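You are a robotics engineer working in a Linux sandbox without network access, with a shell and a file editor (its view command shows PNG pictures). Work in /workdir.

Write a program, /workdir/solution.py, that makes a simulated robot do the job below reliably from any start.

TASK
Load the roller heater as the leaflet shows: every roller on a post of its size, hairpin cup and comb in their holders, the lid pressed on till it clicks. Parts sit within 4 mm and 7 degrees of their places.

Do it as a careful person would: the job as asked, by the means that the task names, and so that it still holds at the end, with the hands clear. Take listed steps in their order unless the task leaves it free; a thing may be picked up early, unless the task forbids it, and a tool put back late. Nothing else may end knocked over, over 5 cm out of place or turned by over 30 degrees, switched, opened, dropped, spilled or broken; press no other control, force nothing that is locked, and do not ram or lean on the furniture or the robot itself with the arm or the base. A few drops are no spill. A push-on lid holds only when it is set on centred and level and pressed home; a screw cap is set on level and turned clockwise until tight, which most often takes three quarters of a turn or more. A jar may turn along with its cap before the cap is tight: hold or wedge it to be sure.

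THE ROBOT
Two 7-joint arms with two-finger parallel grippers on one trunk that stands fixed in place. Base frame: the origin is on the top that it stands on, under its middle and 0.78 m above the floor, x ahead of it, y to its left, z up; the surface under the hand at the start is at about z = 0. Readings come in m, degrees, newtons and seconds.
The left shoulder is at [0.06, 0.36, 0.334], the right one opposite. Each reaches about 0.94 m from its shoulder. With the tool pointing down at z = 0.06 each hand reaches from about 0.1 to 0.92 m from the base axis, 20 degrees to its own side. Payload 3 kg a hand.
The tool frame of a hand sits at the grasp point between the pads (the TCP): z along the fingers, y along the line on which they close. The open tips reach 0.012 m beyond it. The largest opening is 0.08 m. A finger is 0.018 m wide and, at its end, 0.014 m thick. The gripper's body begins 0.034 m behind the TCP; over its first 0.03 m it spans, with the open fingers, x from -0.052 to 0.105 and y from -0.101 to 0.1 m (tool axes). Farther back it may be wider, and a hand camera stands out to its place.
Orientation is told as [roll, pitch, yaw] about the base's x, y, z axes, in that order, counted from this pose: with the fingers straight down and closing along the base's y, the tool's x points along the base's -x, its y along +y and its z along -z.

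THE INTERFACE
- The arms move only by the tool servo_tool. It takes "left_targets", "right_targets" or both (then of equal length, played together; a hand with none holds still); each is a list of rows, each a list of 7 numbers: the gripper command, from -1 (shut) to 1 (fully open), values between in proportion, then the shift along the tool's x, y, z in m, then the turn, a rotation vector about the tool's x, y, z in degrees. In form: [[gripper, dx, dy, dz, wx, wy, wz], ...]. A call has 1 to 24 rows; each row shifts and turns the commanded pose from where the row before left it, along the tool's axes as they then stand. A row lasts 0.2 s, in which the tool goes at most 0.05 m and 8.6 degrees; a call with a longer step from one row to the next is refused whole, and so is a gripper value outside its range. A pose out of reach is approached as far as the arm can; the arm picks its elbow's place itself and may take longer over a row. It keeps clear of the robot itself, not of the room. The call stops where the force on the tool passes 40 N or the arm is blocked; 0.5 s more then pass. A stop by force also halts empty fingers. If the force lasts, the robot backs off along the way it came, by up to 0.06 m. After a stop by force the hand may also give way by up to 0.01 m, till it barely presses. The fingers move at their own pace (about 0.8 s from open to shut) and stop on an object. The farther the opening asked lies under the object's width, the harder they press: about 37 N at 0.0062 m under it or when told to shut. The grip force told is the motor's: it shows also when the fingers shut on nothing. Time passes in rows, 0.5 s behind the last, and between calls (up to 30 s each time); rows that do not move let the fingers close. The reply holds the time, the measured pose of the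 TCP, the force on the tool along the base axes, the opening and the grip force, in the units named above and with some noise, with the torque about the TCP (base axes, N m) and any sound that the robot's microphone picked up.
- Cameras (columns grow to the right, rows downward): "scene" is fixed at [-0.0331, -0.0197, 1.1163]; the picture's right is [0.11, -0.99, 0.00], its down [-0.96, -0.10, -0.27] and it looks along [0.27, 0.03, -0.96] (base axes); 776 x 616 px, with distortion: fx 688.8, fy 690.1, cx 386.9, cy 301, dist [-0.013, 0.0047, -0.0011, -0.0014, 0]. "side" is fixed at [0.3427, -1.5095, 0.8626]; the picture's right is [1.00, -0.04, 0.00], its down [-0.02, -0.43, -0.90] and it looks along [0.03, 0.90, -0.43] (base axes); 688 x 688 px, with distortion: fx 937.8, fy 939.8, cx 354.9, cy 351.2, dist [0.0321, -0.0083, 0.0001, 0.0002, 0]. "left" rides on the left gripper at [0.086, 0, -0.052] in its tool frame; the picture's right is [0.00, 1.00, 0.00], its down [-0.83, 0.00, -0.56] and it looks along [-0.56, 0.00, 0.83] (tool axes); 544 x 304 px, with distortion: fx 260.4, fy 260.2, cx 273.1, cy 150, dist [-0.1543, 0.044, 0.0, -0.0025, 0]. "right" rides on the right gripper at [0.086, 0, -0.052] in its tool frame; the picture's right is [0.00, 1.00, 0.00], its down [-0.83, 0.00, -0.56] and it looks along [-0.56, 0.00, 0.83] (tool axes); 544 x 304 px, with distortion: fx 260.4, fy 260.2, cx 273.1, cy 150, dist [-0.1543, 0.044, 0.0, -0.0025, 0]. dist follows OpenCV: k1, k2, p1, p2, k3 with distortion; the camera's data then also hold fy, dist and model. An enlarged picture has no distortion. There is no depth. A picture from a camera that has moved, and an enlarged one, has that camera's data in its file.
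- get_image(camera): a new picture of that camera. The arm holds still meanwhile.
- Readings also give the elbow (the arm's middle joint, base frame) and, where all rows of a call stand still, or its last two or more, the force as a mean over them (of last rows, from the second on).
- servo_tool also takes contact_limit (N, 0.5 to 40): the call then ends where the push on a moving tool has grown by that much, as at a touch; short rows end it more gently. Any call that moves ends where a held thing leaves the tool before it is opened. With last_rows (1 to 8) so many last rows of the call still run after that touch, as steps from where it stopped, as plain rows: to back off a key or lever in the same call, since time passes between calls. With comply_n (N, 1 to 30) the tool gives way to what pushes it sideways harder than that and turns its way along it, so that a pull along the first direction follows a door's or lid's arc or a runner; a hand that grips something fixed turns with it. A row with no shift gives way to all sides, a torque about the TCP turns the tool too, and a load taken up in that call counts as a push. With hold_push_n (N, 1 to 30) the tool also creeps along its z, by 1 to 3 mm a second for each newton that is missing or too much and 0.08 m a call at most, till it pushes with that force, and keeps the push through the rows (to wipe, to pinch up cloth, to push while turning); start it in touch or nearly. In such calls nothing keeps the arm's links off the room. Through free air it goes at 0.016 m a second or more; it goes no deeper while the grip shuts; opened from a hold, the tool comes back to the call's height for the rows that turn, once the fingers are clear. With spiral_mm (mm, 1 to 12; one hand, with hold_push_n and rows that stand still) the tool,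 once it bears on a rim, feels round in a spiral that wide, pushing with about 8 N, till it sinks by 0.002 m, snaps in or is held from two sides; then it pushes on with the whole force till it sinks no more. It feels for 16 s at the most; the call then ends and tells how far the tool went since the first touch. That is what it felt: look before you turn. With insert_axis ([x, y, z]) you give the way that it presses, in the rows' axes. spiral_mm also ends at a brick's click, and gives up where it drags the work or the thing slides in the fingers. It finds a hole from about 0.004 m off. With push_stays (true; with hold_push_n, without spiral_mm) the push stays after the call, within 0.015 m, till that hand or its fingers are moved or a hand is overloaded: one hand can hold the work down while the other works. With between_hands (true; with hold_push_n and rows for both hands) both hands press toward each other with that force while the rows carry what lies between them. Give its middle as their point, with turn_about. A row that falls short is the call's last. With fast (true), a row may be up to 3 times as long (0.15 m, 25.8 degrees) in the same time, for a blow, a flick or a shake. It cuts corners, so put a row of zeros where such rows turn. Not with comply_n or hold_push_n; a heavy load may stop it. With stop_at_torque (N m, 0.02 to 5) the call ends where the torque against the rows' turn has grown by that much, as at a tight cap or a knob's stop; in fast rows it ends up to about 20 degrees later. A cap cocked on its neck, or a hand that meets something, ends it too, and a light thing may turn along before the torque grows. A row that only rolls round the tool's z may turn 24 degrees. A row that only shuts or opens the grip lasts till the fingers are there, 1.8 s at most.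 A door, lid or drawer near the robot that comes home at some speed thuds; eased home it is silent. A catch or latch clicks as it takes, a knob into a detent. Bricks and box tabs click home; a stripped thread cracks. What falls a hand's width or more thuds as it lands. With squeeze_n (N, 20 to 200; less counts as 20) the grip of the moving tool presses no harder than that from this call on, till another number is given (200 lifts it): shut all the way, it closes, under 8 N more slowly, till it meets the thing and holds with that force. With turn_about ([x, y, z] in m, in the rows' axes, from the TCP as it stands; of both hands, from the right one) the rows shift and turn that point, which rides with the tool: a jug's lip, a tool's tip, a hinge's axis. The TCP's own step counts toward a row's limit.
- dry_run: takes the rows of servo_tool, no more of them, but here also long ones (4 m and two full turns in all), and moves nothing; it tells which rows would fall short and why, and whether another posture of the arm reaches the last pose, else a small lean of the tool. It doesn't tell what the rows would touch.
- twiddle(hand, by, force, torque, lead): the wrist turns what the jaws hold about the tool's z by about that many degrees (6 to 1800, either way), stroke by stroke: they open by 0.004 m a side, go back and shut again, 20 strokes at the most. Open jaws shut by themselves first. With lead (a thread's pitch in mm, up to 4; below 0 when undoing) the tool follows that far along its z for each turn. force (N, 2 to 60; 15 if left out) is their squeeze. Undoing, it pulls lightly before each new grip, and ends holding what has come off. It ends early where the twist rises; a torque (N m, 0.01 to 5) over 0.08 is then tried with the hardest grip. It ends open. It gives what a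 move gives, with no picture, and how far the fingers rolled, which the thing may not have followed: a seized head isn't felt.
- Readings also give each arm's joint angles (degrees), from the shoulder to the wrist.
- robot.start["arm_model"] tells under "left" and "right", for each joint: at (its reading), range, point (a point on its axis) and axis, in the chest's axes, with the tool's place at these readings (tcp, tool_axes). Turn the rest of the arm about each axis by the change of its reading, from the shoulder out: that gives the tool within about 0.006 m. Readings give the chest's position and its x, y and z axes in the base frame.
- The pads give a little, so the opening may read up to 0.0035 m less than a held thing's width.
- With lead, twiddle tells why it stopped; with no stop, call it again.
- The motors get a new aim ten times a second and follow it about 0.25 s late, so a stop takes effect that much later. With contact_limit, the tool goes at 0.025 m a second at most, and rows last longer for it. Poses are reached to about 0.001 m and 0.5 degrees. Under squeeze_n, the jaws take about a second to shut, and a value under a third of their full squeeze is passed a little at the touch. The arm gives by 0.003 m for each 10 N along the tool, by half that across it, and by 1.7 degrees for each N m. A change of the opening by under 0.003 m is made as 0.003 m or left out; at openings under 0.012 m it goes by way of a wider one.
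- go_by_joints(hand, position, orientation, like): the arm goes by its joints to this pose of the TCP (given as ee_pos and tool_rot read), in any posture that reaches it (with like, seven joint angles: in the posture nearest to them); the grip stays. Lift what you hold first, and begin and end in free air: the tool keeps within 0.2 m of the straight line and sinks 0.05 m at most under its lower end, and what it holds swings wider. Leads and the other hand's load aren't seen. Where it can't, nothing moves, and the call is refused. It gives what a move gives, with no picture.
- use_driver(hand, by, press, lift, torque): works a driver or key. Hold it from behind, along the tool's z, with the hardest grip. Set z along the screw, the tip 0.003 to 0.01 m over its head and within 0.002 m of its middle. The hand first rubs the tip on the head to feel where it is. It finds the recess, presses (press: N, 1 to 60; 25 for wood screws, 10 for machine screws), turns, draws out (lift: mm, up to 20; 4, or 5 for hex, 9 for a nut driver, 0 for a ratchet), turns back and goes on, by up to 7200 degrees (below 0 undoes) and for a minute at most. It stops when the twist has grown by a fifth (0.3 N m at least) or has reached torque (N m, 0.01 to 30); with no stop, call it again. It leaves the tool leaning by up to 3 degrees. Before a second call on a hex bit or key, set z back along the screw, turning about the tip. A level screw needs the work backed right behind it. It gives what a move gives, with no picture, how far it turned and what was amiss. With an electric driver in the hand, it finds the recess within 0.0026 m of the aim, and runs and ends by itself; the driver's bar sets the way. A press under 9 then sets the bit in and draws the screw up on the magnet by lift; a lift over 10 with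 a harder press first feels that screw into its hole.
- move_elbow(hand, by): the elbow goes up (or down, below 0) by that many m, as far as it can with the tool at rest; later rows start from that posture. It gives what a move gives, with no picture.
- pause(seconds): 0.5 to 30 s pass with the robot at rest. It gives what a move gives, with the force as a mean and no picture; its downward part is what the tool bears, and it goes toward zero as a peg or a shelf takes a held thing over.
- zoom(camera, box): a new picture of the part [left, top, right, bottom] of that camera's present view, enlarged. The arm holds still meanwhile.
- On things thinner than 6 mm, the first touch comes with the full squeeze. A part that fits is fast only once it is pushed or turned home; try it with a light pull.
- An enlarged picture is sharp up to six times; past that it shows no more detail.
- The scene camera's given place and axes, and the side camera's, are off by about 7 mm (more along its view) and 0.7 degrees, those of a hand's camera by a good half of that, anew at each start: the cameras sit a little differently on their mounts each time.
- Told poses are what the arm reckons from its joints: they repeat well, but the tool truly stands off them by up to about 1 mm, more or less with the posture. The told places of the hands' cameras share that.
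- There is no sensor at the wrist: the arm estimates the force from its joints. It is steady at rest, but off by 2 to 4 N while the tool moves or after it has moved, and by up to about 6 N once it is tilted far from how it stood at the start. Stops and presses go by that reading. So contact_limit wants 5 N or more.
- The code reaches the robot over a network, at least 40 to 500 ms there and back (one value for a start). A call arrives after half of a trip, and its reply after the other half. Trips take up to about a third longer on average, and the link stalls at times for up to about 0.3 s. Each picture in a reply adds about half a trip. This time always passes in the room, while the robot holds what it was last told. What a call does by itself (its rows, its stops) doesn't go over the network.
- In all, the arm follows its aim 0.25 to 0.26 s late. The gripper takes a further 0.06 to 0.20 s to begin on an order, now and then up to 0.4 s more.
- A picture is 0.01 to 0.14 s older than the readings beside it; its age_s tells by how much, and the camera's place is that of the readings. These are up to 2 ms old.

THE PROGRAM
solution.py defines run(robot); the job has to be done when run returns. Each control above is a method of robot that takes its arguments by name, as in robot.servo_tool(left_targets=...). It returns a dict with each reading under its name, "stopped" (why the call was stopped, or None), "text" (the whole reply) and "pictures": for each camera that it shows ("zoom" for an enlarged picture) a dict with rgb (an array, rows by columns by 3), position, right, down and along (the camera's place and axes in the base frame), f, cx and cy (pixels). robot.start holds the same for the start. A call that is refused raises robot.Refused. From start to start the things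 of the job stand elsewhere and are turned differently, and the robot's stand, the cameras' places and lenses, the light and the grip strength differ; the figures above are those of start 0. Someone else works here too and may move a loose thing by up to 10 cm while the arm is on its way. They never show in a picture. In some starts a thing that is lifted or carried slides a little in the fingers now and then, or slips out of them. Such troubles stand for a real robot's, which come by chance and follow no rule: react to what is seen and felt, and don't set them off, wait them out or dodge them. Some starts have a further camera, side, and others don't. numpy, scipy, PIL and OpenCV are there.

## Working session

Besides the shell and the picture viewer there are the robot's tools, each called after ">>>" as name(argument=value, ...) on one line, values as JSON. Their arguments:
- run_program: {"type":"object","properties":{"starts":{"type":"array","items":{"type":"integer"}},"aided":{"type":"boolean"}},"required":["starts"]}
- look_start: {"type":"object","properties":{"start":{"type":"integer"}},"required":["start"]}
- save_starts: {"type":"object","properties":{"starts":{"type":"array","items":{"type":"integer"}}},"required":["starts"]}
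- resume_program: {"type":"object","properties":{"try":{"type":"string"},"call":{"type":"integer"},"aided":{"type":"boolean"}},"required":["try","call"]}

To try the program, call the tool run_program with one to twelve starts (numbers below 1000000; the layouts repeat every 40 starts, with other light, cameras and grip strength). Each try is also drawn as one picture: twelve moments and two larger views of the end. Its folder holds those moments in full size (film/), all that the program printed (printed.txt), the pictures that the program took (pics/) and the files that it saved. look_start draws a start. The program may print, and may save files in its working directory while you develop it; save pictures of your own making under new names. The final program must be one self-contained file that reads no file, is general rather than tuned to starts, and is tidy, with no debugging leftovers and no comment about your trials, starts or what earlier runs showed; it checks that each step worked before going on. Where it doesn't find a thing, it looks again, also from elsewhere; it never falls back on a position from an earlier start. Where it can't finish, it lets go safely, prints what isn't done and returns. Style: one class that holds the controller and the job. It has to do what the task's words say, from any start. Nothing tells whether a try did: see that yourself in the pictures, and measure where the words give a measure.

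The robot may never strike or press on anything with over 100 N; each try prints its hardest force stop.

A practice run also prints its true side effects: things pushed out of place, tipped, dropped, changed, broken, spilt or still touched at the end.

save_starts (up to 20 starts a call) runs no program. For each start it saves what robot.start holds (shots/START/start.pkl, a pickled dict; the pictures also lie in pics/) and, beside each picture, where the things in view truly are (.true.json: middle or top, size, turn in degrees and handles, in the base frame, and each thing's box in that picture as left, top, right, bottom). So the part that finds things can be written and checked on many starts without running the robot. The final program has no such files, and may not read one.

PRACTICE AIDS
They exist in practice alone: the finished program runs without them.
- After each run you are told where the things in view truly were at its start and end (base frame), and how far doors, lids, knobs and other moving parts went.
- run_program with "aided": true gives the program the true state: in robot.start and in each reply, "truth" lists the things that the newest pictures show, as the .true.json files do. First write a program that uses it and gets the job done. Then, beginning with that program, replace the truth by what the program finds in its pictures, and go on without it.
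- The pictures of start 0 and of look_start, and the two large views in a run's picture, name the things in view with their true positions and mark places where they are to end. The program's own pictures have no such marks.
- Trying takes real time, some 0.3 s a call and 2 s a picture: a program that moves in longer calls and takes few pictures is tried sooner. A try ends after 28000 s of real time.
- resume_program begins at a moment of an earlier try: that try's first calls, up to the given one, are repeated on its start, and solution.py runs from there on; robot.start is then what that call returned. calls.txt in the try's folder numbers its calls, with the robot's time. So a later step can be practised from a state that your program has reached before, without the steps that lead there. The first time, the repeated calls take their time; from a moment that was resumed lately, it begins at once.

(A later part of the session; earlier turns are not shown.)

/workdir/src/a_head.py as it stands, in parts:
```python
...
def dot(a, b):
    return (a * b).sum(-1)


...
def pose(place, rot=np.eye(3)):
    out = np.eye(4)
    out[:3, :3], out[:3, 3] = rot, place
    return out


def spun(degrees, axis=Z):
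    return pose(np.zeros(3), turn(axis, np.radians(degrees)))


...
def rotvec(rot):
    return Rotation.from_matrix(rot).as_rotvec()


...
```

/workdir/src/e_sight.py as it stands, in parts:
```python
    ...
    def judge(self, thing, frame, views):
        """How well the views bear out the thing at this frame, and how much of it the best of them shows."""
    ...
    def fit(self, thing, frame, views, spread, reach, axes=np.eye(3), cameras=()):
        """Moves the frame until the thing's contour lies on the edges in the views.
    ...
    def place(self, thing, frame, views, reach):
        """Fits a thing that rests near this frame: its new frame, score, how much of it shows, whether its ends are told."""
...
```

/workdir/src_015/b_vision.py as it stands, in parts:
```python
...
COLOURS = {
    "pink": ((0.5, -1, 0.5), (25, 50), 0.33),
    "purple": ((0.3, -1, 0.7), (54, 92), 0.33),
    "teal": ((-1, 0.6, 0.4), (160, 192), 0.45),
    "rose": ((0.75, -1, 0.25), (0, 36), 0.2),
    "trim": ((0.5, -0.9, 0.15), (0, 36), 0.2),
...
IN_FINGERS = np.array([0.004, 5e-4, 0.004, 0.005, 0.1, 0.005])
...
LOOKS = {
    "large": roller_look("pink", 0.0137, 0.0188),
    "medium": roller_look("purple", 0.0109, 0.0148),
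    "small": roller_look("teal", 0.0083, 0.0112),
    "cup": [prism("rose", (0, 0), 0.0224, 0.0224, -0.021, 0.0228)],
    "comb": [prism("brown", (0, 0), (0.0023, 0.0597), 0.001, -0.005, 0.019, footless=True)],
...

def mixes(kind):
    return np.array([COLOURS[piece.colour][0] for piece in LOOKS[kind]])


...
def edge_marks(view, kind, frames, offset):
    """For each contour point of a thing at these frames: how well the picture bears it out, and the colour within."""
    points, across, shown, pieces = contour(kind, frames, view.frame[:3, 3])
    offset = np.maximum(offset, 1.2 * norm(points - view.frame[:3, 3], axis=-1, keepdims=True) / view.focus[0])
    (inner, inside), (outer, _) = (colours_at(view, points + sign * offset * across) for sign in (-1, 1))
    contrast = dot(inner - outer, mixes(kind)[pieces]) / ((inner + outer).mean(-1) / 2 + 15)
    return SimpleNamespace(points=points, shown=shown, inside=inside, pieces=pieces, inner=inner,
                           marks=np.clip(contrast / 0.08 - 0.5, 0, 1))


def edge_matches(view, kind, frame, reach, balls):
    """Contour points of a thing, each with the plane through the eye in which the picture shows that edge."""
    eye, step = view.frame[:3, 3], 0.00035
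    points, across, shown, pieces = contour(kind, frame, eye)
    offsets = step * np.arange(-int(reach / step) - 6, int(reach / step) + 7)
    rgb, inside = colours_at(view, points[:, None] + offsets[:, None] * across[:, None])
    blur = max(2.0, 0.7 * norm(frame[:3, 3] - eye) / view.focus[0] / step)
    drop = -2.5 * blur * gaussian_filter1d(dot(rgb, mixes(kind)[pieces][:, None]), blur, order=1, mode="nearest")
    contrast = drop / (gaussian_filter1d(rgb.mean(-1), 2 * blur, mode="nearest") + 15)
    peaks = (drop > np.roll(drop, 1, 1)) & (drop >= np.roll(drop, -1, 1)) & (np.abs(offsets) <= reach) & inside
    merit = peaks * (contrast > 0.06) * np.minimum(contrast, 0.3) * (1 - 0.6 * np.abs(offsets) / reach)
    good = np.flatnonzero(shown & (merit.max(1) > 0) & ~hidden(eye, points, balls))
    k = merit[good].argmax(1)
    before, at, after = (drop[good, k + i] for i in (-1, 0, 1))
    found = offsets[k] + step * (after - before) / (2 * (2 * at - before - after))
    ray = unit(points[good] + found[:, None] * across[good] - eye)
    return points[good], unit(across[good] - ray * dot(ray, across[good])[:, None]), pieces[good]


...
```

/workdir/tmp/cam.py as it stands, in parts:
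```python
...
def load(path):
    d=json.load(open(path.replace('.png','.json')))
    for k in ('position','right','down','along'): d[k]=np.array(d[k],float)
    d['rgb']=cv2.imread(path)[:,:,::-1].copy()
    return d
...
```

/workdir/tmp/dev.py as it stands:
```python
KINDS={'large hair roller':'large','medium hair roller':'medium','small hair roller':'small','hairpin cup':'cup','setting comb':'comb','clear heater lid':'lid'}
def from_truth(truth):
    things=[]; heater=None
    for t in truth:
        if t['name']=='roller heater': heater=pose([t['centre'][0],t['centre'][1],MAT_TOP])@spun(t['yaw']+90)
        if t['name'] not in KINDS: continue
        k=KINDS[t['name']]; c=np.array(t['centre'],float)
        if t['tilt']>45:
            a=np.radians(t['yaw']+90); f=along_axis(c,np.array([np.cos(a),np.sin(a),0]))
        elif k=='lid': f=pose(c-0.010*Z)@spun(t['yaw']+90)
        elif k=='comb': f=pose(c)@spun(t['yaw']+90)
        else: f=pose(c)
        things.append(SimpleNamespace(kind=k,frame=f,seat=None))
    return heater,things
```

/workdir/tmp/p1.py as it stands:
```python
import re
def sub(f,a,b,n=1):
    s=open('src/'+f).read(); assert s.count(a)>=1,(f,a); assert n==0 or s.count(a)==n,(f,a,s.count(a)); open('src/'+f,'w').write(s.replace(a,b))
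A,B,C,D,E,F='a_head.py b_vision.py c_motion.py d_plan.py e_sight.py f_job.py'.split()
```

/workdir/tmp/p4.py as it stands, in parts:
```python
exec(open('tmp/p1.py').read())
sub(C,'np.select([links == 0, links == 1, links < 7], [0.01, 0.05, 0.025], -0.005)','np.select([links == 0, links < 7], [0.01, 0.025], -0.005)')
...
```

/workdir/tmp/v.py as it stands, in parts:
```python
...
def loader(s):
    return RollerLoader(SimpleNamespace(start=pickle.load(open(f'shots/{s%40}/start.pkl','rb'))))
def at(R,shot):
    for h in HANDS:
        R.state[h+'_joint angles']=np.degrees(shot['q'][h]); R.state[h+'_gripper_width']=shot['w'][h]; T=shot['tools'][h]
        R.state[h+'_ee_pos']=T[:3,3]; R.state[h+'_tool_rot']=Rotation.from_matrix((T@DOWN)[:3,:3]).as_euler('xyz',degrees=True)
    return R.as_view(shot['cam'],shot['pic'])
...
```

View /workdir/tmp/m0.png

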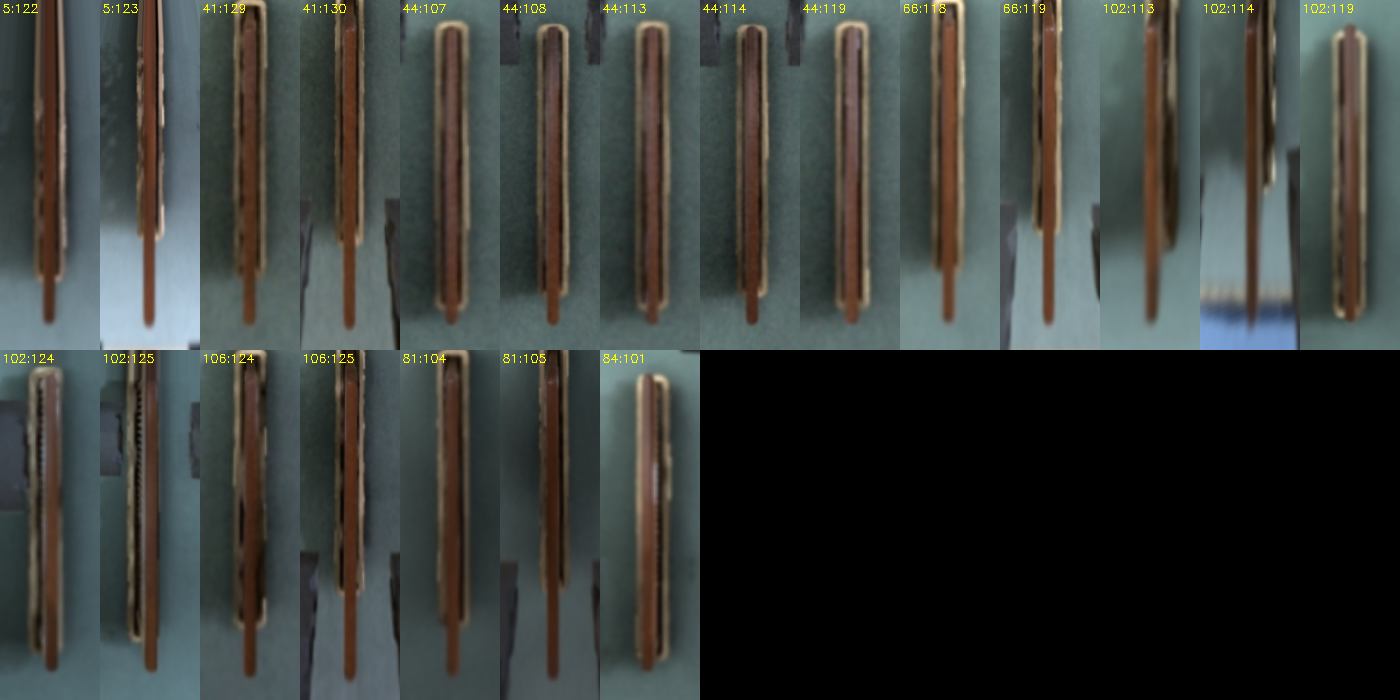

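```bash
cd /workdir && for f in runs/01[3-7]_start*/log.txt; do n=$(grep -c "slipped" $f); t=$(grep -c "^TAKE" $f); echo $f $n/$t; done; grep -B5 -A7 "slipped" runs/017_start106/log.txt | cut -c1-210;  grep -B3 -A4 "slipped" runs/016_start41/log.txt | cut -c1-210
```

```text
runs/013_start17/log.txt 0/20
runs/013_start21/log.txt 0/16
runs/014_start1/log.txt 0/0
runs/014_start22/log.txt 0/0
runs/014_start26/log.txt 0/0
runs/014_start5/log.txt 0/0
runs/015_start22/log.txt 0/20
runs/015_start5/log.txt 1/23
runs/016_start41/log.txt 3/18
runs/016_start44/log.txt 0/21
runs/016_start62/log.txt 0/11
runs/016_start66/log.txt 0/16
runs/017_start102/log.txt 0/17
runs/017_start106/log.txt 2/17
runs/017_start81/log.txt 0/14
runs/017_start84/log.txt 0/20
  SIGHT medium moved [0.1 0.1 0.3] err  [0.98 1.  ]
  #137 servo l {} t=210.9 p=[0.2605, -0.2048, 0.0862] rot=[0.2, 0.0, -120.1] F=[-1.3, -0.7, 1.3] T=[0.07, -0.02, 0.1] w=0.0467 g=0.1 stop=None []
  #138 servo l {'contact_limit': 10} t=212.5 p=[0.26, -0.2051, 0.0614] rot=[0.2, 0.0, -120.1] F=[-0.4, 0.7, 0.3] T=[0.18, -0.03, -0.04] w=0.0467 g=0.1 stop=None []
  #139 servo l {'squeeze_n': 40} t=214.1 p=[0.26, -0.2051, 0.0615] rot=[0.2, 0.0, -120.1] F=[-0.4, 0.7, 0.4] T=[0.17, -0.02, -0.05] w=0.0317 g=25.8 stop=None []
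  #140 servo l {} t=215.7 p=[0.2599, -0.2046, 0.1711] rot=[0.2, 0.0, -120.0] F=[-0.4, 0.7, 0.0] T=[0.21, -0.03, -0.18] w=0.0 g=19.1 stop=stopped in row 5 (left hand): the held thing left the tool; the commanded
Setback: the medium part slipped out of the left hand
SURVEY shots 48 51 missing {} seated 4
TAKE medium [ 0.2633 -0.2046  0.0411]  left 1.3 0.0198 
  #147 servo l {} t=223.5 p=[0.3985, 0.5966, 0.5308] rot=[-0.1, 0.0, 0.0] F=[-1.0, 0.9, -0.3] T=[0.05, 0.03, -0.12] w=0.0477 g=0.0 stop=None []
  SNAP 52 left take medium
  SIGHT medium moved [-0.9 -0.3 -0.1] err  [0.88 1.  ]
  #152 servo l {} t=230.1 p=[0.2625, -0.204, 0.1007] rot=[0.0, 0.0, -15.1] F=[-1.1, 0.9, 0.2] T=[-0.02, 0.03, -0.06] w=0.0477 g=0.2 stop=None []
  SNAP 53 left take medium
--
  SIGHT small moved [2.3 2.6 2.7] err  [1. 1.]
  #268 servo l {} t=395.2 p=[0.1973, -0.3455, 0.0781] rot=[0.0, -35.9, -134.8] F=[-1.3, 0.0, 0.9] T=[0.17, -0.24, -0.15] w=0.041 g=0.1 stop=None []
  #269 servo l {'contact_limit': 10} t=396.7 p=[0.1977, -0.3449, 0.0528] rot=[0.0, -35.9, -134.9] F=[-0.2, 1.0, 1.6] T=[0.04, -0.11, -0.25] w=0.041 g=0.0 stop=None []
  #270 servo l {'squeeze_n': 40} t=397.7 p=[0.1977, -0.3449, 0.0527] rot=[0.0, -35.8, -134.8] F=[-0.4, 1.0, 1.5] T=[0.03, -0.13, -0.23] w=0.0246 g=25.9 stop=None []
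  #271 servo l {} t=399.1 p=[0.1979, -0.3447, 0.1441] rot=[0.0, -35.8, -134.8] F=[-1.5, 0.1, -0.3] T=[0.16, -0.25, -0.2] w=0.0 g=15.6 stop=stopped in row 5 (left hand): the held thing left the tool; the command
Setback: the small part slipped out of the left hand
  GONE small [ 0.1974 -0.3453  0.0327] None 0.0027130460863254674 err 
SURVEY shots 84 87 missing {} seated 8
TAKE small [ 0.1984 -0.3998  0.0323]  right 9.4 0.0139 
  #279 servo r {} t=411.7 p=[0.3986, -0.5972, 0.5312] rot=[0.0, -0.1, 0.0] F=[-1.1, -0.5, 0.6] T=[0.21, -0.2, 0.02] w=0.0416 g=0.0 stop=None []
  SNAP 88 right take small
  SIGHT small moved [-1.4 -2.2 -0.3] err  [1. 1.]
  #283 servo r {} t=415.3 p=[0.1967, -0.4018, 0.0918] rot=[0.3, 48.2, 0.1] F=[0.2, 1.1, 1.5] T=[-0.07, 0.23, 0.22] w=0.0416 g=0.1 stop=None []
  #44 servo r {'contact_limit': 10} t=102.3 p=[0.4039, -0.2776, 0.0609] rot=[-0.1, 0.0, 29.9] F=[1.2, 1.1, -0.3] T=[-0.14, 0.04, 0.06] w=0.056 g=0.1 stop=None []
  #45 servo r {'squeeze_n': 40} t=103.6 p=[0.404, -0.2776, 0.0608] rot=[-0.1, 0.0, 29.9] F=[1.1, 1.1, 0.5] T=[-0.12, 0.04, 0.07] w=0.0397 g=42.7 stop=None []
  #46 servo r {} t=105.2 p=[0.4032, -0.2776, 0.1708] rot=[-0.1, -0.1, 29.9] F=[0.0, 1.3, -0.5] T=[-0.1, -0.08, 0.06] w=0.0 g=33.7 stop=stopped in row 5 (right hand): the held thing left the tool; the commanded 
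Setback: the large part slipped out of the right hand
SURVEY shots 21 24 missing {} seated 0
TAKE large [ 0.4005 -0.2745  0.0415]  left 1.0 0.0168 
  #52 servo l {} t=111.9 p=[0.3985, 0.5971, 0.5305] rot=[-0.2, 0.0, -0.2] F=[-0.8, -0.4, 0.7] T=[0.11, 0.07, 0.27] w=0.056 g=0.0 stop=None []
  SNAP 25 left take large
--
  #149 servo l {'contact_limit': 10} t=240.4 p=[0.1861, -0.2541, 0.0209] rot=[-0.1, -19.9, -175.7] F=[-1.8, 2.8, 0.2] T=[-0.31, -0.03, 0.28] w=0.056 g=0.1 stop=None []
  #150 servo l {'squeeze_n': 40} t=241.5 p=[0.1861, -0.2541, 0.0211] rot=[-0.1, -19.9, -175.7] F=[-1.8, 2.8, 0.4] T=[-0.29, -0.05, 0.27] w=0.039 g=43.1 stop=None []
  #151 servo l {} t=242.9 p=[0.1861, -0.2538, 0.1066] rot=[-0.1, -19.8, -175.7] F=[-0.4, 0.6, -0.4] T=[-0.1, 0.07, 0.18] w=0.0 g=30.1 stop=stopped in row 4 (left hand): the held thing left the tool; the command
Setback: the large part slipped out of the left hand
  #152 servo l {} t=244.0 p=[0.1859, -0.2539, 0.1481] rot=[-0.1, -19.8, -175.7] F=[-2.5, -1.7, -1.0] T=[0.1, -0.13, 0.05] w=0.0 g=30.4 stop=None []
  GONE small [ 0.2511 -0.2868  0.0361] None 0.3262180477589318 err [-8.9 -9.8 -3.9]
SURVEY shots 55 58 missing {} seated 3
TAKE large [ 0.1601 -0.2541  0.0205] lying left 9.2 0.0075 
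--
  #329 servo l {'contact_limit': 10} t=501.8 p=[0.2593, -0.2777, 0.0595] rot=[0.1, 0.0, -119.9] F=[-1.3, -0.2, 0.0] T=[0.08, 0.12, 0.35] w=0.0409 g=0.2 stop=None []
  #330 servo l {'squeeze_n': 40} t=503.1 p=[0.2594, -0.2777, 0.0597] rot=[0.1, 0.0, -119.8] F=[-1.2, -0.4, 0.1] T=[0.09, 0.12, 0.35] w=0.0248 g=42.8 stop=None []
  #331 servo l {} t=504.5 p=[0.2595, -0.2773, 0.139] rot=[0.1, 0.0, -119.8] F=[-1.4, 1.1, -0.1] T=[0.03, 0.07, -0.02] w=0.0 g=25.9 stop=stopped in row 4 (left hand): the held thing left the tool; the commanded 
Setback: the small part slipped out of the left hand
  #332 servo l {} t=505.4 p=[0.2589, -0.2772, 0.1476] rot=[0.1, 0.0, -119.9] F=[-1.4, 0.6, -0.4] T=[-0.02, 0.09, 0.06] w=0.0 g=25.1 stop=None []
SURVEY shots 105 108 missing {} seated 9
TAKE small [ 0.262  -0.2771  0.0391]  left 3.8 0.0456 
  #340 servo l {} t=518.7 p=[0.3982, 0.597, 0.5313] rot=[-0.2, 0.0, 0.1] F=[-1.7, 0.9, 0.7] T=[0.06, -0.15, 0.08] w=0.0411 g=0.1 stop=None []
```

```bash
cd /workdir && export OMP_NUM_THREADS=1 && cat > tmp/h3lib.py <<'E'
exec(open('tmp/v.py').read())
lib=[]
for run in sorted(glob.glob('runs/01[3-7]_start*')):
    try: S=pickle.load(open(run+'/shots.pkl','rb'))
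    except Exception as e: continue
    if not S or 'mounts' not in S[-1]: continue
    s=int(run.split('start')[1])
    tr=[t for t in from_truth(json.load(open(f'shots/{s%40}/pics/000_scene.true.json'))['things'])[1] if t.kind=='comb'][0].frame
    idx=[i for i,sh in enumerate(S) if sh['tag']=='take comb']
    if s==84: idx=idx[:2]
    for i in idx: lib.append(('hand',run,i,tr,[S[i]]))
    tiles=[i for i in range(len(S)-3) if all(S[i+k]['cam']=='scene' and S[i+k]['tag']=='survey' for k in range(4))]
    st=lambda i:[t for t in S[i]['things'] if t['kind']=='comb']
    a=[i for i in tiles if st(i) and st(i)[0]['seat'] is None]
    for i in a[:1]+a[-1:]: lib.append(('tile',run,i,tr,S[i:i+4]))
    for i in [i for i in tiles if st(i) and st(i)[0]['seat'] is not None][:1]:
        lib.append(('seated',run,i,st(i)[0]['frame'],S[i:i+4])); lib.append(('empty',run,i,tr,S[i:i+4]))
    for i,sh in enumerate(S):
        L=[(h,g) for h,(k,g) in sh['loads'].items() if k=='comb']
        if L: lib.append(('held',run,i,sh['tools'][L[0][0]]@L[0][1],[sh]))
pickle.dump(lib,open('tmp/comblib.pkl','wb')); print(len(lib))
E
python tmp/h3lib.py
cat > tmp/h3.py <<'E'
exec(open('tmp/v.py').read())
for a in sys.argv[2:]: exec(a)
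lib=pickle.load(open('tmp/comblib.pkl','rb')); res={}
for what,run,i,tr,shots in lib:
    R=loader(int(run.split('start')[1])); sh=shots[0]
    R.mounts=sh['mounts']; R.whites=sh['whites']; R.heater,R.mat,R.things=sh['heater'],sh['mat'],[SimpleNamespace(**t) for t in sh['things']]
    V=[at(R,x) for x in shots]; t=[t for t in R.things if t.kind=='comb'][0]; E=[]
    for dx,dy,da in ((0,0,0),(.003,.002,1),(-.003,-.002,1),(.002,-.003,-1.5),(-.002,.003,-1.5)):
        f0=tr@pose([dx,dy,0])@spun(da)
        if what=='held':
            h=[h for h in sh['loads']][0]; f0=tr@pose([0,dy,dx*.5])@spun(da,X); f=R.fit(t,f0,V,IN_FINGERS,.008,sh['tools'][h][:3,:3]); sc=R.judge(t,f,V)[0]
        else: p=R.place(t,f0,V,.007 if what=='hand' else .005); f,sc=p.frame,p.score
        e=inv(tr)@f; E.append([*(e[:3,3]*1000),np.degrees(norm(rotvec(e[:3,:3]))),sc])
    E=np.array(E); res.setdefault(what,[]).append(E)
    if sys.argv[1]=='v': print(what,run[5:],i,'mean',E.mean(0),'range',np.ptp(E,axis=0),'minscore %.2f'%E[:,4].min())
for w,E in res.items():
    E=np.array(E); print(w,len(E),'rms',np.sqrt((E**2).mean((0,1))),'max',abs(E).max((0,1)),'score low',np.sort(E[:,:,4].min(1))[:5])
E
python tmp/h3.py v
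```

```text
74
tile 015_start22 21 mean [0.51 0.72 0.   0.11 1.  ] range [0.03 2.63 0.02 0.07 0.  ] minscore 1.00
tile 015_start22 135 mean [0.63 0.55 0.   0.16 1.  ] range [0.06 2.   0.02 0.17 0.  ] minscore 1.00
hand 015_start5 122 mean [-1.33 -0.78 -0.01  0.88  0.63] range [6.47 1.68 0.04 3.22 0.81] minscore 0.19
hand 015_start5 123 mean [-0.78  0.41 -0.01  1.01  0.82] range [4.53 1.41 0.11 2.54 0.77] minscore 0.23
tile 015_start5 21 mean [ 0.49 -1.88 -0.01  0.26  0.99] range [0.13 6.55 0.03 0.09 0.07] minscore 0.93
tile 015_start5 118 mean [ 0.54 -1.83 -0.01  0.13  0.99] range [0.04 6.43 0.03 0.13 0.06] minscore 0.94
seated 015_start5 125 mean [ 0.22 -0.41  0.01  0.49  1.  ] range [0.01 0.08 0.02 0.06 0.  ] minscore 1.00
empty 015_start5 125 mean [ 0.89 -1.58 -0.01  0.04  0.25] range [0.06 9.46 0.02 0.05 0.08] minscore 0.22
held 015_start5 124 mean [-0.19 -0.11 -0.27  0.53  0.94] range [0.05 6.03 1.14 0.99 0.09] minscore 0.91
hand 016_start41 129 mean [-0.58  0.22 -0.    1.58  0.99] range [4.82 0.68 0.05 2.88 0.05] minscore 0.95
hand 016_start41 130 mean [-0.2   1.32  0.01  1.04  1.  ] range [4.2  1.05 0.06 2.54 0.01] minscore 0.99
tile 016_start41 21 mean [-0.29 -0.54 -0.01  0.08  1.  ] range [0.01 0.04 0.03 0.02 0.  ] minscore 1.00
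tile 016_start41 125 mean [-0.29 -0.61 -0.01  0.09  1.  ] range [0.01 0.04 0.03 0.04 0.  ] minscore 1.00
seated 016_start41 132 mean [ 0.08 -0.13 -0.01  0.17  0.96] range [0.01 0.04 0.02 0.03 0.  ] minscore 0.96
empty 016_start41 132 mean [-2.2  -1.94 -0.01  0.11  0.26] range [0.03 5.53 0.02 0.04 0.08] minscore 0.22
held 016_start41 131 mean [ 0.21 -0.04 -0.28  1.03  1.  ] range [0.06 6.01 2.65 1.13 0.  ] minscore 1.00
hand 016_start44 107 mean [-0.65 -1.57  0.03  0.8   0.8 ] range [4.85 1.65 0.04 3.07 0.74] minscore 0.25
hand 016_start44 108 mean [-0.37 -0.74  0.05  0.02  0.65] range [4.27 0.54 0.08 0.02 0.69] minscore 0.24
hand 016_start44 113 mean [-1.28 -1.48  0.02  0.71  0.66] range [4.87 1.86 0.04 3.03 0.73] minscore 0.24
hand 016_start44 114 mean [-0.75 -0.65  0.    0.13  0.67] range [4.2  0.54 0.01 0.18 0.73] minscore 0.24
hand 016_start44 119 mean [-1.22 -1.07  0.02  1.34  0.73] range [4.25 1.99 0.07 2.8  0.65] minscore 0.24
hand 016_start44 120 mean [-0.69 -0.78  0.01  0.06  0.69] range [4.29 0.69 0.01 0.15 0.75] minscore 0.24
hand 016_start44 125 mean [-0.93 -1.66 -0.    0.15  0.69] range [4.88 0.42 0.02 0.28 0.75] minscore 0.24
hand 016_start44 126 mean [-0.55 -0.54  0.    0.08  0.66] range [4.3  0.52 0.01 0.13 0.73] minscore 0.22
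hand 016_start44 131 mean [-0.75 -1.75 -0.01  0.07  0.69] range [4.9  0.95 0.03 0.14 0.74] minscore 0.24
hand 016_start44 132 mean [-0.59 -0.8   0.03  0.2   0.62] range [4.27 0.95 0.06 0.12 0.65] minscore 0.23
hand 016_start44 137 mean [-1.51 -1.34  0.    0.62  0.63] range [4.46 1.07 0.04 2.6  0.67] minscore 0.24
hand 016_start44 138 mean [-0.44 -0.82  0.01  0.05  0.66] range [4.11 0.31 0.02 0.05 0.7 ] minscore 0.24
hand 016_start44 143 mean [-1.28 -1.17  0.03  0.84  0.66] range [4.54 1.65 0.05 2.98 0.69] minscore 0.26
hand 016_start44 144 mean [-1.08 -0.55  0.02  0.68  0.63] range [4.02 1.11 0.14 2.77 0.65] minscore 0.24
tile 016_start44 20 mean [0.86 2.11 0.01 0.08 1.  ] range [0.1  0.7  0.02 0.14 0.  ] minscore 1.00
tile 016_start44 139 mean [0.98 2.03 0.01 0.08 1.  ] range [0.11 1.42 0.02 0.16 0.  ] minscore 1.00
seated 016_start44 146 mean [0.69 0.69 0.   0.32 1.  ] range [0.01 0.05 0.02 0.02 0.  ] minscore 1.00
empty 016_start44 146 mean [-1.08 -2.37 -0.01  0.07  0.3 ] range [0.09 4.69 0.01 0.13 0.  ] minscore 0.30
held 016_start44 145 mean [ 0.3   3.08 -0.34  2.77  0.9 ] range [0.09 8.84 5.36 5.4  0.13] minscore 0.83
tile 016_start62 21 mean [-1.49 -1.19 -0.    0.69  0.82] range [5.26 2.13 0.02 3.34 0.72] minscore 0.28
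tile 016_start62 82 mean [-0.02 -2.66 -0.01  1.15  0.67] range [5.28 2.02 0.02 1.82 0.71] minscore 0.28
hand 016_start66 118 mean [ 0.25 -0.48 -0.    0.09  0.84] range [3.8  2.58 0.06 0.19 0.8 ] minscore 0.20
hand 016_start66 119 mean [ 0.36 -0.29 -0.    0.48  0.84] range [3.01 0.75 0.1  2.09 0.8 ] minscore 0.20
tile 016_start66 23 mean [-0.55 -1.39 -0.01  0.16  1.  ] range [0.01 0.03 0.03 0.03 0.  ] minscore 1.00
tile 016_start66 114 mean [-0.55 -1.36 -0.01  0.08  1.  ] range [0.01 0.04 0.03 0.03 0.  ] minscore 1.00
seated 016_start66 121 mean [ 0.22  0.12 -0.01  0.18  1.  ] range [0.01 0.03 0.02 0.03 0.  ] minscore 1.00
empty 016_start66 121 mean [-2.15 -0.61 -0.    0.31  0.23] range [6.45 3.94 0.01 0.94 0.3 ] minscore 0.00
held 016_start66 120 mean [ 0.09 -0.    0.74  1.16  1.  ] range [0.13 6.02 2.22 1.84 0.  ] minscore 1.00
hand 017_start102 113 mean [ 0.37 -0.93 -0.01  0.14  1.  ] range [0.03 0.86 0.08 0.06 0.  ] minscore 1.00
hand 017_start102 114 mean [ 0.63 -0.23 -0.01  0.23  1.  ] range [0.04 1.23 0.15 0.04 0.  ] minscore 1.00
hand 017_start102 119 mean [ 1.96 -0.67 -0.05  0.67  0.68] range [4.62 6.09 0.09 0.72 0.76] minscore 0.22
hand 017_start102 124 mean [ 1.28 -3.25  0.02  0.31  1.  ] range [0.1  0.04 0.03 0.18 0.  ] minscore 1.00
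hand 017_start102 125 mean [ 0.98 -0.83 -0.    0.05  1.  ] range [0.02 0.09 0.04 0.06 0.  ] minscore 1.00
tile 017_start102 21 mean [ 1.34 -0.71 -0.    0.68  0.96] range [2.81 0.14 0.02 3.17 0.19] minscore 0.81
tile 017_start102 120 mean [ 1.29 -0.79 -0.    0.71  0.96] range [2.69 0.14 0.02 2.93 0.21] minscore 0.79
seated 017_start102 129 mean [-0.52  0.2   0.01  1.    0.33] range [10.43  6.07  0.02  4.43  0.68] minscore 0.14
empty 017_start102 129 mean [-0.77 -2.24 -0.01  0.11  0.28] range [10.44  6.63  0.01  0.21  0.09] minscore 0.21
held 017_start102 126 mean [-0.41 -0.26  0.38  1.15  0.95] range [0.06 5.02 2.78 3.11 0.03] minscore 0.93
held 017_start102 127 mean [ 0.47 -2.17 -1.94  3.5   0.77] range [0.09 4.66 3.17 4.71 0.06] minscore 0.74
held 017_start102 128 mean [-0.12 -0.02 -1.12  1.41  0.98] range [0.14 5.97 2.85 3.29 0.03] minscore 0.97
hand 017_start106 124 mean [0.14 0.69 0.   1.3  0.98] range [4.76 0.66 0.05 2.62 0.1 ] minscore 0.90
hand 017_start106 125 mean [0.59 1.71 0.01 0.61 1.  ] range [1.81 1.33 0.08 2.12 0.  ] minscore 1.00
tile 017_start106 21 mean [-0.18 -0.96 -0.    0.37  1.  ] range [0.03 0.06 0.02 0.07 0.  ] minscore 1.00
tile 017_start106 120 mean [-0.24 -0.97 -0.    0.38  1.  ] range [0.01 0.04 0.02 0.05 0.  ] minscore 1.00
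seated 017_start106 127 mean [ 0.23 -0.14  0.01  0.21  0.88] range [0.06 5.26 0.02 0.19 0.  ] minscore 0.88
empty 017_start106 127 mean [ 0.73 -1.04 -0.    0.33  0.27] range [0.07 6.44 0.01 0.07 0.08] minscore 0.22
held 017_start106 126 mean [0.21 0.01 1.27 1.3  1.  ] range [0.11 5.98 2.36 2.27 0.  ] minscore 1.00
hand 017_start81 104 mean [-1.89 -0.    0.    0.33  0.38] range [4.   0.74 0.06 0.29 0.78] minscore 0.22
hand 017_start81 105 mean [-0.63  1.14  0.02  2.15  1.  ] range [0.12 1.3  0.09 0.25 0.  ] minscore 1.00
tile 017_start81 21 mean [ 1.78 -2.01 -0.    1.65  0.89] range [5.36 9.01 0.04 6.27 0.55] minscore 0.45
tile 017_start81 100 mean [ 1.94 -1.73 -0.    1.61  0.89] range [5.53 7.61 0.03 5.92 0.54] minscore 0.46
seated 017_start81 107 mean [ 0.29 -1.21  0.01  0.09  0.93] range [0.05 3.84 0.02 0.07 0.13] minscore 0.83
empty 017_start81 107 mean [-0.17 -1.97 -0.01  1.55  0.24] range [10.92  8.16  0.02  6.31  0.2 ] minscore 0.10
held 017_start81 106 mean [ 0.17 -0.   -0.99  1.16  0.56] range [0.1  5.99 3.07 1.94 0.72] minscore 0.26
hand 017_start84 101 mean [-3.12 -0.43  0.    0.07  0.29] range [0.06 0.17 0.02 0.14 0.  ] minscore 0.29
hand 017_start84 106 mean [-2.97 -0.77 -0.04  0.16  0.3 ] range [0.02 0.24 0.01 0.07 0.  ] minscore 0.30
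tile 017_start84 21 mean [ 0.12 -0.98 -0.    0.05  1.  ] range [0.02 0.12 0.03 0.05 0.  ] minscore 1.00
tile 017_start84 132 mean [ 0.14 -1.2  -0.    0.03  1.  ] range [0.01 0.06 0.03 0.03 0.  ] minscore 1.00
tile 20 rms [1.39 2.01 0.01 1.13 0.97] max [5.12 9.21 0.03 6.64 1.  ] score low [0.28 0.28 0.45 0.46 0.79]
hand 31 rms [2.06 1.26 0.03 1.05 0.82] max [4.73 3.36 0.09 3.3  1.  ] score low [0.19 0.2  0.2  0.22 0.22]
seated 7 rms [1.57 1.61 0.01 0.79 0.91] max [6.72 4.26 0.02 4.43 1.  ] score low [0.14 0.83 0.88 0.96 1.  ]
empty 7 rms [3.03 3.36 0.01 1.14 0.27] max [7.79 6.46 0.02 6.55 0.3 ] score low [0.   0.1  0.21 0.22 0.22]
held 9 rms [0.27 2.72 1.45 2.14 0.92] max [0.51 7.56 3.23 5.51 1.  ] score low [0.26 0.74 0.83 0.91 0.93]
```

```bash
cd /workdir && export OMP_NUM_THREADS=1 && python - <<'E'
exec(open('tmp/p1.py').read())
sub(B,'''def mixes(kind):
    return np.array([COLOURS[piece.colour][0] for piece in LOOKS[kind]])
''','''def strength(rgb, kind, pieces):
    """How strongly colours show those of a thing's pieces. The comb's is cut off, so that its wooden stand drops out."""
    mixes = np.array([COLOURS[piece.colour][0] for piece in LOOKS[kind]])
    return np.maximum(dot(rgb, mixes[pieces]), 0 if kind == "comb" else -np.inf)
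''')
sub(B,"dot(inner - outer, mixes(kind)[pieces]) /","(strength(inner, kind, pieces) - strength(outer, kind, pieces)) /")
sub(B,"gaussian_filter1d(dot(rgb, mixes(kind)[pieces][:, None]), blur","gaussian_filter1d(strength(rgb, kind, pieces[:, None]), blur")
E
for mix in "(1,-1.2,0)" "(2,-2.4,0)" "(2,-2.2,0)" "(2,-1.9,-.5)" "(2,-2.6,.3)"; do for look in "footless=True" "footless=False" "limits=(.1,0,0),footless=True"; do echo "== $mix $look"; python tmp/h3.py q "COLOURS['brown']=($mix,(-46,-5),.22)" "LOOKS['comb']=[prism('brown',(0,0),(.0023,.0597),.001,-.005,.019,$look)]"; done; done
```

```text
== (1,-1.2,0) footless=True
tile 20 rms [1.08 1.88 0.01 0.29 0.97] max [2.09 4.57 0.02 0.87 1.  ] score low [0.71 0.8  0.86 0.86 0.87]
hand 31 rms [1.29 2.34 0.04 0.55 0.8 ] max [ 2.12 13.28  0.18  1.65  1.  ] score low [0.49 0.5  0.52 0.55 0.6 ]
seated 7 rms [1.44 1.32 0.02 0.79 0.71] max [5.83 3.91 0.05 4.45 0.91] score low [0.19 0.53 0.55 0.7  0.87]
empty 7 rms [2.28 2.28 0.   1.14 0.  ] max [3.   3.   0.   1.5  0.01] score low [0. 0. 0. 0. 0.]
held 9 rms [0.17 2.29 1.83 1.61 0.69] max [0.38 4.43 4.37 5.63 1.  ] score low [0.04 0.05 0.14 0.65 0.68]
== (1,-1.2,0) footless=False
tile 20 rms [1.45 2.83 0.01 1.05 0.63] max [4.32 8.42 0.03 4.69 0.87] score low [0.34 0.36 0.37 0.37 0.37]
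hand 31 rms [1.29 2.51 0.04 0.68 0.74] max [ 2.47 13.72  0.14  3.36  0.99] score low [0.11 0.11 0.43 0.48 0.51]
seated 7 rms [1.94 2.39 0.02 0.95 0.43] max [4.8  4.43 0.05 3.87 0.6 ] score low [0.08 0.09 0.16 0.28 0.32]
empty 7 rms [2.21 2.28 0.   1.08 0.01] max [3.   3.   0.01 1.5  0.02] score low [0. 0. 0. 0. 0.]
held 9 rms [0.17 3.29 1.93 2.28 0.54] max [ 0.38 10.09  5.04  5.63  0.92] score low [0.06 0.14 0.28 0.33 0.36]
== (1,-1.2,0) limits=(.1,0,0),footless=True
tile 20 rms [1.11 1.83 0.01 0.25 0.97] max [3.   4.57 0.03 1.61 1.  ] score low [0.76 0.81 0.86 0.86 0.86]
hand 31 rms [1.27 2.45 0.04 0.55 0.81] max [ 2.12 13.3   0.13  1.76  1.  ] score low [0.52 0.55 0.55 0.57 0.62]
seated 7 rms [1.33 1.89 0.02 0.27 0.69] max [3.95 5.69 0.05 0.47 0.89] score low [0.16 0.55 0.59 0.68 0.75]
empty 7 rms [2.28 2.28 0.   1.14 0.  ] max [3.   3.   0.   1.5  0.01] score low [0. 0. 0. 0. 0.]
held 9 rms [0.15 2.27 1.62 1.73 0.68] max [0.38 4.43 3.56 5.63 0.99] score low [0.14 0.26 0.53 0.66 0.68]
== (2,-2.4,0) footless=True
tile 20 rms [1.08 2.26 0.01 0.29 0.97] max [2.09 6.64 0.02 0.87 1.  ] score low [0.73 0.8  0.86 0.86 0.87]
hand 31 rms [1.26 2.08 0.05 0.67 0.87] max [ 2.26 13.28  0.18  2.1   1.  ] score low [0.5  0.69 0.69 0.69 0.69]
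seated 7 rms [1.43 1.28 0.02 0.78 0.89] max [5.81 3.9  0.05 4.35 1.  ] score low [0.23 0.79 0.87 0.95 0.99]
empty 7 rms [2.71 2.59 0.   1.12 0.01] max [7.43 7.8  0.01 1.59 0.03] score low [0. 0. 0. 0. 0.]
held 9 rms [0.17 2.29 1.88 1.66 0.77] max [0.4  4.37 4.89 5.74 1.  ] score low [0.07 0.1  0.39 0.73 0.75]
== (2,-2.4,0) footless=False
tile 20 rms [1.39 2.95 0.01 1.16 0.76] max [4.34 8.4  0.03 6.03 0.96] score low [0.4  0.42 0.47 0.49 0.51]
hand 31 rms [1.26 2.21 0.05 0.79 0.83] max [ 2.25 13.72  0.15  3.73  1.  ] score low [0.13 0.16 0.45 0.46 0.58]
seated 7 rms [2.01 1.98 0.02 1.54 0.49] max [4.8  4.35 0.05 4.55 0.75] score low [0.12 0.13 0.16 0.18 0.38]
empty 7 rms [2.81 2.28 0.   1.44 0.03] max [7.8  3.   0.01 6.51 0.08] score low [0. 0. 0. 0. 0.]
held 9 rms [0.18 3.84 2.15 3.12 0.67] max [ 0.39 10.09  4.92  6.58  0.95] score low [0.32 0.36 0.39 0.48 0.51]
== (2,-2.4,0) limits=(.1,0,0),footless=True
tile 20 rms [1.12 2.32 0.01 0.25 0.97] max [3.   7.73 0.03 1.61 1.  ] score low [0.75 0.75 0.8  0.86 0.86]
hand 31 rms [1.25 2.06 0.05 0.61 0.88] max [ 2.26 13.3   0.18  1.81  1.  ] score low [0.6  0.6  0.69 0.7  0.73]
seated 7 rms [1.39 1.87 0.03 0.36 0.86] max [4.67 5.61 0.05 1.53 0.99] score low [0.18 0.85 0.85 0.86 0.89]
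empty 7 rms [2.76 2.28 0.   1.09 0.  ] max [7.43 3.   0.01 1.5  0.02] score low [0. 0. 0. 0. 0.]
held 9 rms [0.15 2.28 1.62 1.64 0.8 ] max [0.38 4.37 3.5  5.74 1.  ] score low [0.39 0.48 0.66 0.75 0.78]
== (2,-2.2,0) footless=True
tile 20 rms [1.05 1.91 0.01 0.21 0.98] max [2.4  6.61 0.02 0.83 1.  ] score low [0.73 0.86 0.86 0.87 0.92]
hand 31 rms [1.05 1.61 0.08 0.51 0.96] max [ 1.92 10.91  0.2   1.45  1.  ] score low [0.75 0.78 0.79 0.8  0.87]
seated 7 rms [1.57 1.49 0.01 0.7  0.9 ] max [6.36 4.18 0.02 3.9  1.  ] score low [0.22 0.79 0.83 0.88 0.96]
empty 7 rms [3.06 3.69 0.01 1.14 0.2 ] max [5.28 7.17 0.02 5.96 0.3 ] score low [0.   0.   0.   0.09 0.11]
held 9 rms [0.19 2.56 1.68 2.1  0.84] max [0.36 6.97 4.1  5.57 1.  ] score low [0.11 0.15 0.84 0.85 0.87]
== (2,-2.2,0) footless=False
tile 20 rms [1.35 2.42 0.02 1.02 0.83] max [3.83 8.84 0.05 5.   0.99] score low [0.37 0.38 0.47 0.5  0.5 ]
hand 31 rms [1.04 1.88 0.08 0.57 0.93] max [ 1.92 11.08  0.2   3.5   1.  ] score low [0.14 0.47 0.63 0.77 0.82]
seated 7 rms [1.84 2.42 0.01 1.31 0.54] max [5.44 4.76 0.03 4.31 0.74] score low [0.17 0.17 0.38 0.46 0.49]
empty 7 rms [3.73 4.11 0.01 1.63 0.13] max [ 6.28 12.09  0.02  6.29  0.23] score low [0.03 0.05 0.07 0.07 0.09]
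held 9 rms [0.17 3.65 1.6  2.52 0.76] max [ 0.34 10.06  3.46  5.57  1.  ] score low [0.48 0.55 0.58 0.59 0.67]
== (2,-2.2,0) limits=(.1,0,0),footless=True
tile 20 rms [1.07 1.85 0.01 0.23 0.98] max [2.44 6.61 0.04 0.94 1.  ] score low [0.85 0.86 0.86 0.87 0.9 ]
hand 31 rms [1.01 1.66 0.08 0.46 0.97] max [ 1.92 11.38  0.2   1.44  1.  ] score low [0.8  0.83 0.86 0.87 0.9 ]
seated 7 rms [1.51 2.07 0.02 0.54 0.87] max [5.19 5.99 0.05 2.01 1.  ] score low [0.18 0.85 0.85 0.86 0.96]
empty 7 rms [3.15 3.71 0.01 1.14 0.2 ] max [5.58 7.17 0.02 5.91 0.29] score low [0.   0.   0.   0.09 0.11]
held 9 rms [0.18 2.56 1.59 2.04 0.89] max [0.34 6.97 3.63 5.57 1.  ] score low [0.63 0.79 0.83 0.84 0.87]
== (2,-1.9,-.5) footless=True
tile 20 rms [1.03 2.08 0.01 0.28 0.97] max [2.2  6.73 0.02 1.11 1.  ] score low [0.73 0.8  0.86 0.86 0.87]
hand 31 rms [1.31 1.87 0.06 0.78 0.89] max [ 2.42 13.09  0.19  2.03  1.  ] score low [0.65 0.66 0.72 0.74 0.75]
seated 7 rms [1.45 1.25 0.02 0.72 0.9 ] max [5.86 3.82 0.06 3.99 1.  ] score low [0.21 0.79 0.88 0.98 1.  ]
empty 7 rms [3.37 3.44 0.01 0.75 0.09] max [8.13 6.48 0.02 1.5  0.22] score low [0.   0.   0.   0.   0.03]
held 9 rms [0.19 2.27 1.76 1.66 0.8 ] max [0.46 4.3  3.83 5.67 1.  ] score low [0.06 0.1  0.45 0.78 0.79]
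== (2,-1.9,-.5) footless=False
tile 20 rms [1.4  3.17 0.01 1.12 0.79] max [4.34 6.94 0.04 5.83 1.  ] score low [0.4  0.42 0.43 0.47 0.49]
hand 31 rms [1.3  2.16 0.06 0.9  0.86] max [ 2.42 12.89  0.15  3.63  1.  ] score low [0.14 0.44 0.46 0.67 0.68]
seated 7 rms [1.7  2.1  0.02 1.08 0.52] max [4.79 4.25 0.07 3.43 0.72] score low [0.13 0.16 0.38 0.5  0.51]
empty 7 rms [3.42 3.5  0.01 2.37 0.08] max [6.12 6.88 0.02 6.35 0.15] score low [0.   0.   0.02 0.03 0.04]
held 9 rms [0.19 3.9  2.11 3.07 0.7 ] max [ 0.46 10.1   4.88  6.43  1.  ] score low [0.32 0.42 0.45 0.51 0.52]
== (2,-1.9,-.5) limits=(.1,0,0),footless=True
tile 20 rms [1.14 2.27 0.01 0.27 0.97] max [3.03 7.62 0.03 1.63 1.  ] score low [0.75 0.75 0.77 0.86 0.86]
hand 31 rms [1.29 1.94 0.06 0.75 0.9 ] max [ 2.42 13.1   0.2   2.03  1.  ] score low [0.68 0.74 0.77 0.78 0.79]
seated 7 rms [1.3  1.82 0.03 0.26 0.87] max [3.89 5.48 0.07 0.47 1.  ] score low [0.17 0.85 0.85 0.87 0.92]
empty 7 rms [3.38 3.39 0.01 1.17 0.08] max [8.13 6.48 0.02 5.41 0.18] score low [0.   0.   0.   0.   0.04]
held 9 rms [0.17 2.27 1.65 1.64 0.82] max [0.46 4.3  3.92 5.67 1.  ] score low [0.45 0.49 0.66 0.78 0.8 ]
== (2,-2.6,.3) footless=True
tile 20 rms [1.04 2.1  0.01 0.25 0.98] max [2.11 6.66 0.02 0.69 1.  ] score low [0.73 0.8  0.86 0.86 0.87]
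hand 31 rms [1.16 1.89 0.05 0.56 0.92] max [ 2.13 12.92  0.17  1.67  1.  ] score low [0.75 0.76 0.77 0.77 0.77]
seated 7 rms [1.51 1.49 0.01 0.7  0.89] max [6.11 3.99 0.03 3.93 1.  ] score low [0.22 0.79 0.83 0.88 0.95]
empty 7 rms [2.71 2.51 0.   1.12 0.01] max [7.29 6.47 0.01 1.58 0.04] score low [0. 0. 0. 0. 0.]
held 9 rms [0.17 2.28 1.83 1.71 0.8 ] max [0.42 4.35 4.81 5.83 1.  ] score low [0.08 0.14 0.5  0.73 0.78]
== (2,-2.6,.3) footless=False
tile 20 rms [1.36 2.92 0.01 1.02 0.79] max [4.35 8.19 0.03 4.9  0.97] score low [0.42 0.44 0.46 0.47 0.47]
hand 31 rms [1.15 2.07 0.05 0.67 0.88] max [ 2.13 12.9   0.15  3.67  1.  ] score low [0.13 0.16 0.46 0.47 0.76]
seated 7 rms [1.92 2.08 0.01 1.4  0.51] max [5.1  4.61 0.03 4.45 0.73] score low [0.15 0.16 0.18 0.39 0.5 ]
empty 7 rms [2.81 2.31 0.   0.99 0.04] max [7.7  3.02 0.01 1.89 0.1 ] score low [0. 0. 0. 0. 0.]
held 9 rms [0.15 3.87 2.1  2.77 0.7 ] max [ 0.38 10.28  4.83  5.97  1.  ] score low [0.31 0.49 0.49 0.5  0.51]
== (2,-2.6,.3) limits=(.1,0,0),footless=True
tile 20 rms [1.08 1.98 0.01 0.22 0.98] max [2.38 6.66 0.03 0.63 1.  ] score low [0.82 0.84 0.86 0.86 0.86]
hand 31 rms [1.12 1.88 0.05 0.53 0.93] max [ 2.12 13.12  0.18  1.67  1.  ] score low [0.76 0.78 0.8  0.81 0.81]
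seated 7 rms [1.51 1.98 0.02 0.43 0.86] max [4.93 5.82 0.05 1.48 1.  ] score low [0.19 0.85 0.85 0.86 0.93]
empty 7 rms [2.72 2.48 0.   1.1  0.01] max [6.85 6.41 0.01 1.72 0.04] score low [0. 0. 0. 0. 0.]
held 9 rms [0.15 2.28 1.64 1.67 0.84] max [0.33 4.35 3.98 5.83 1.  ] score low [0.5  0.57 0.74 0.78 0.79]
```

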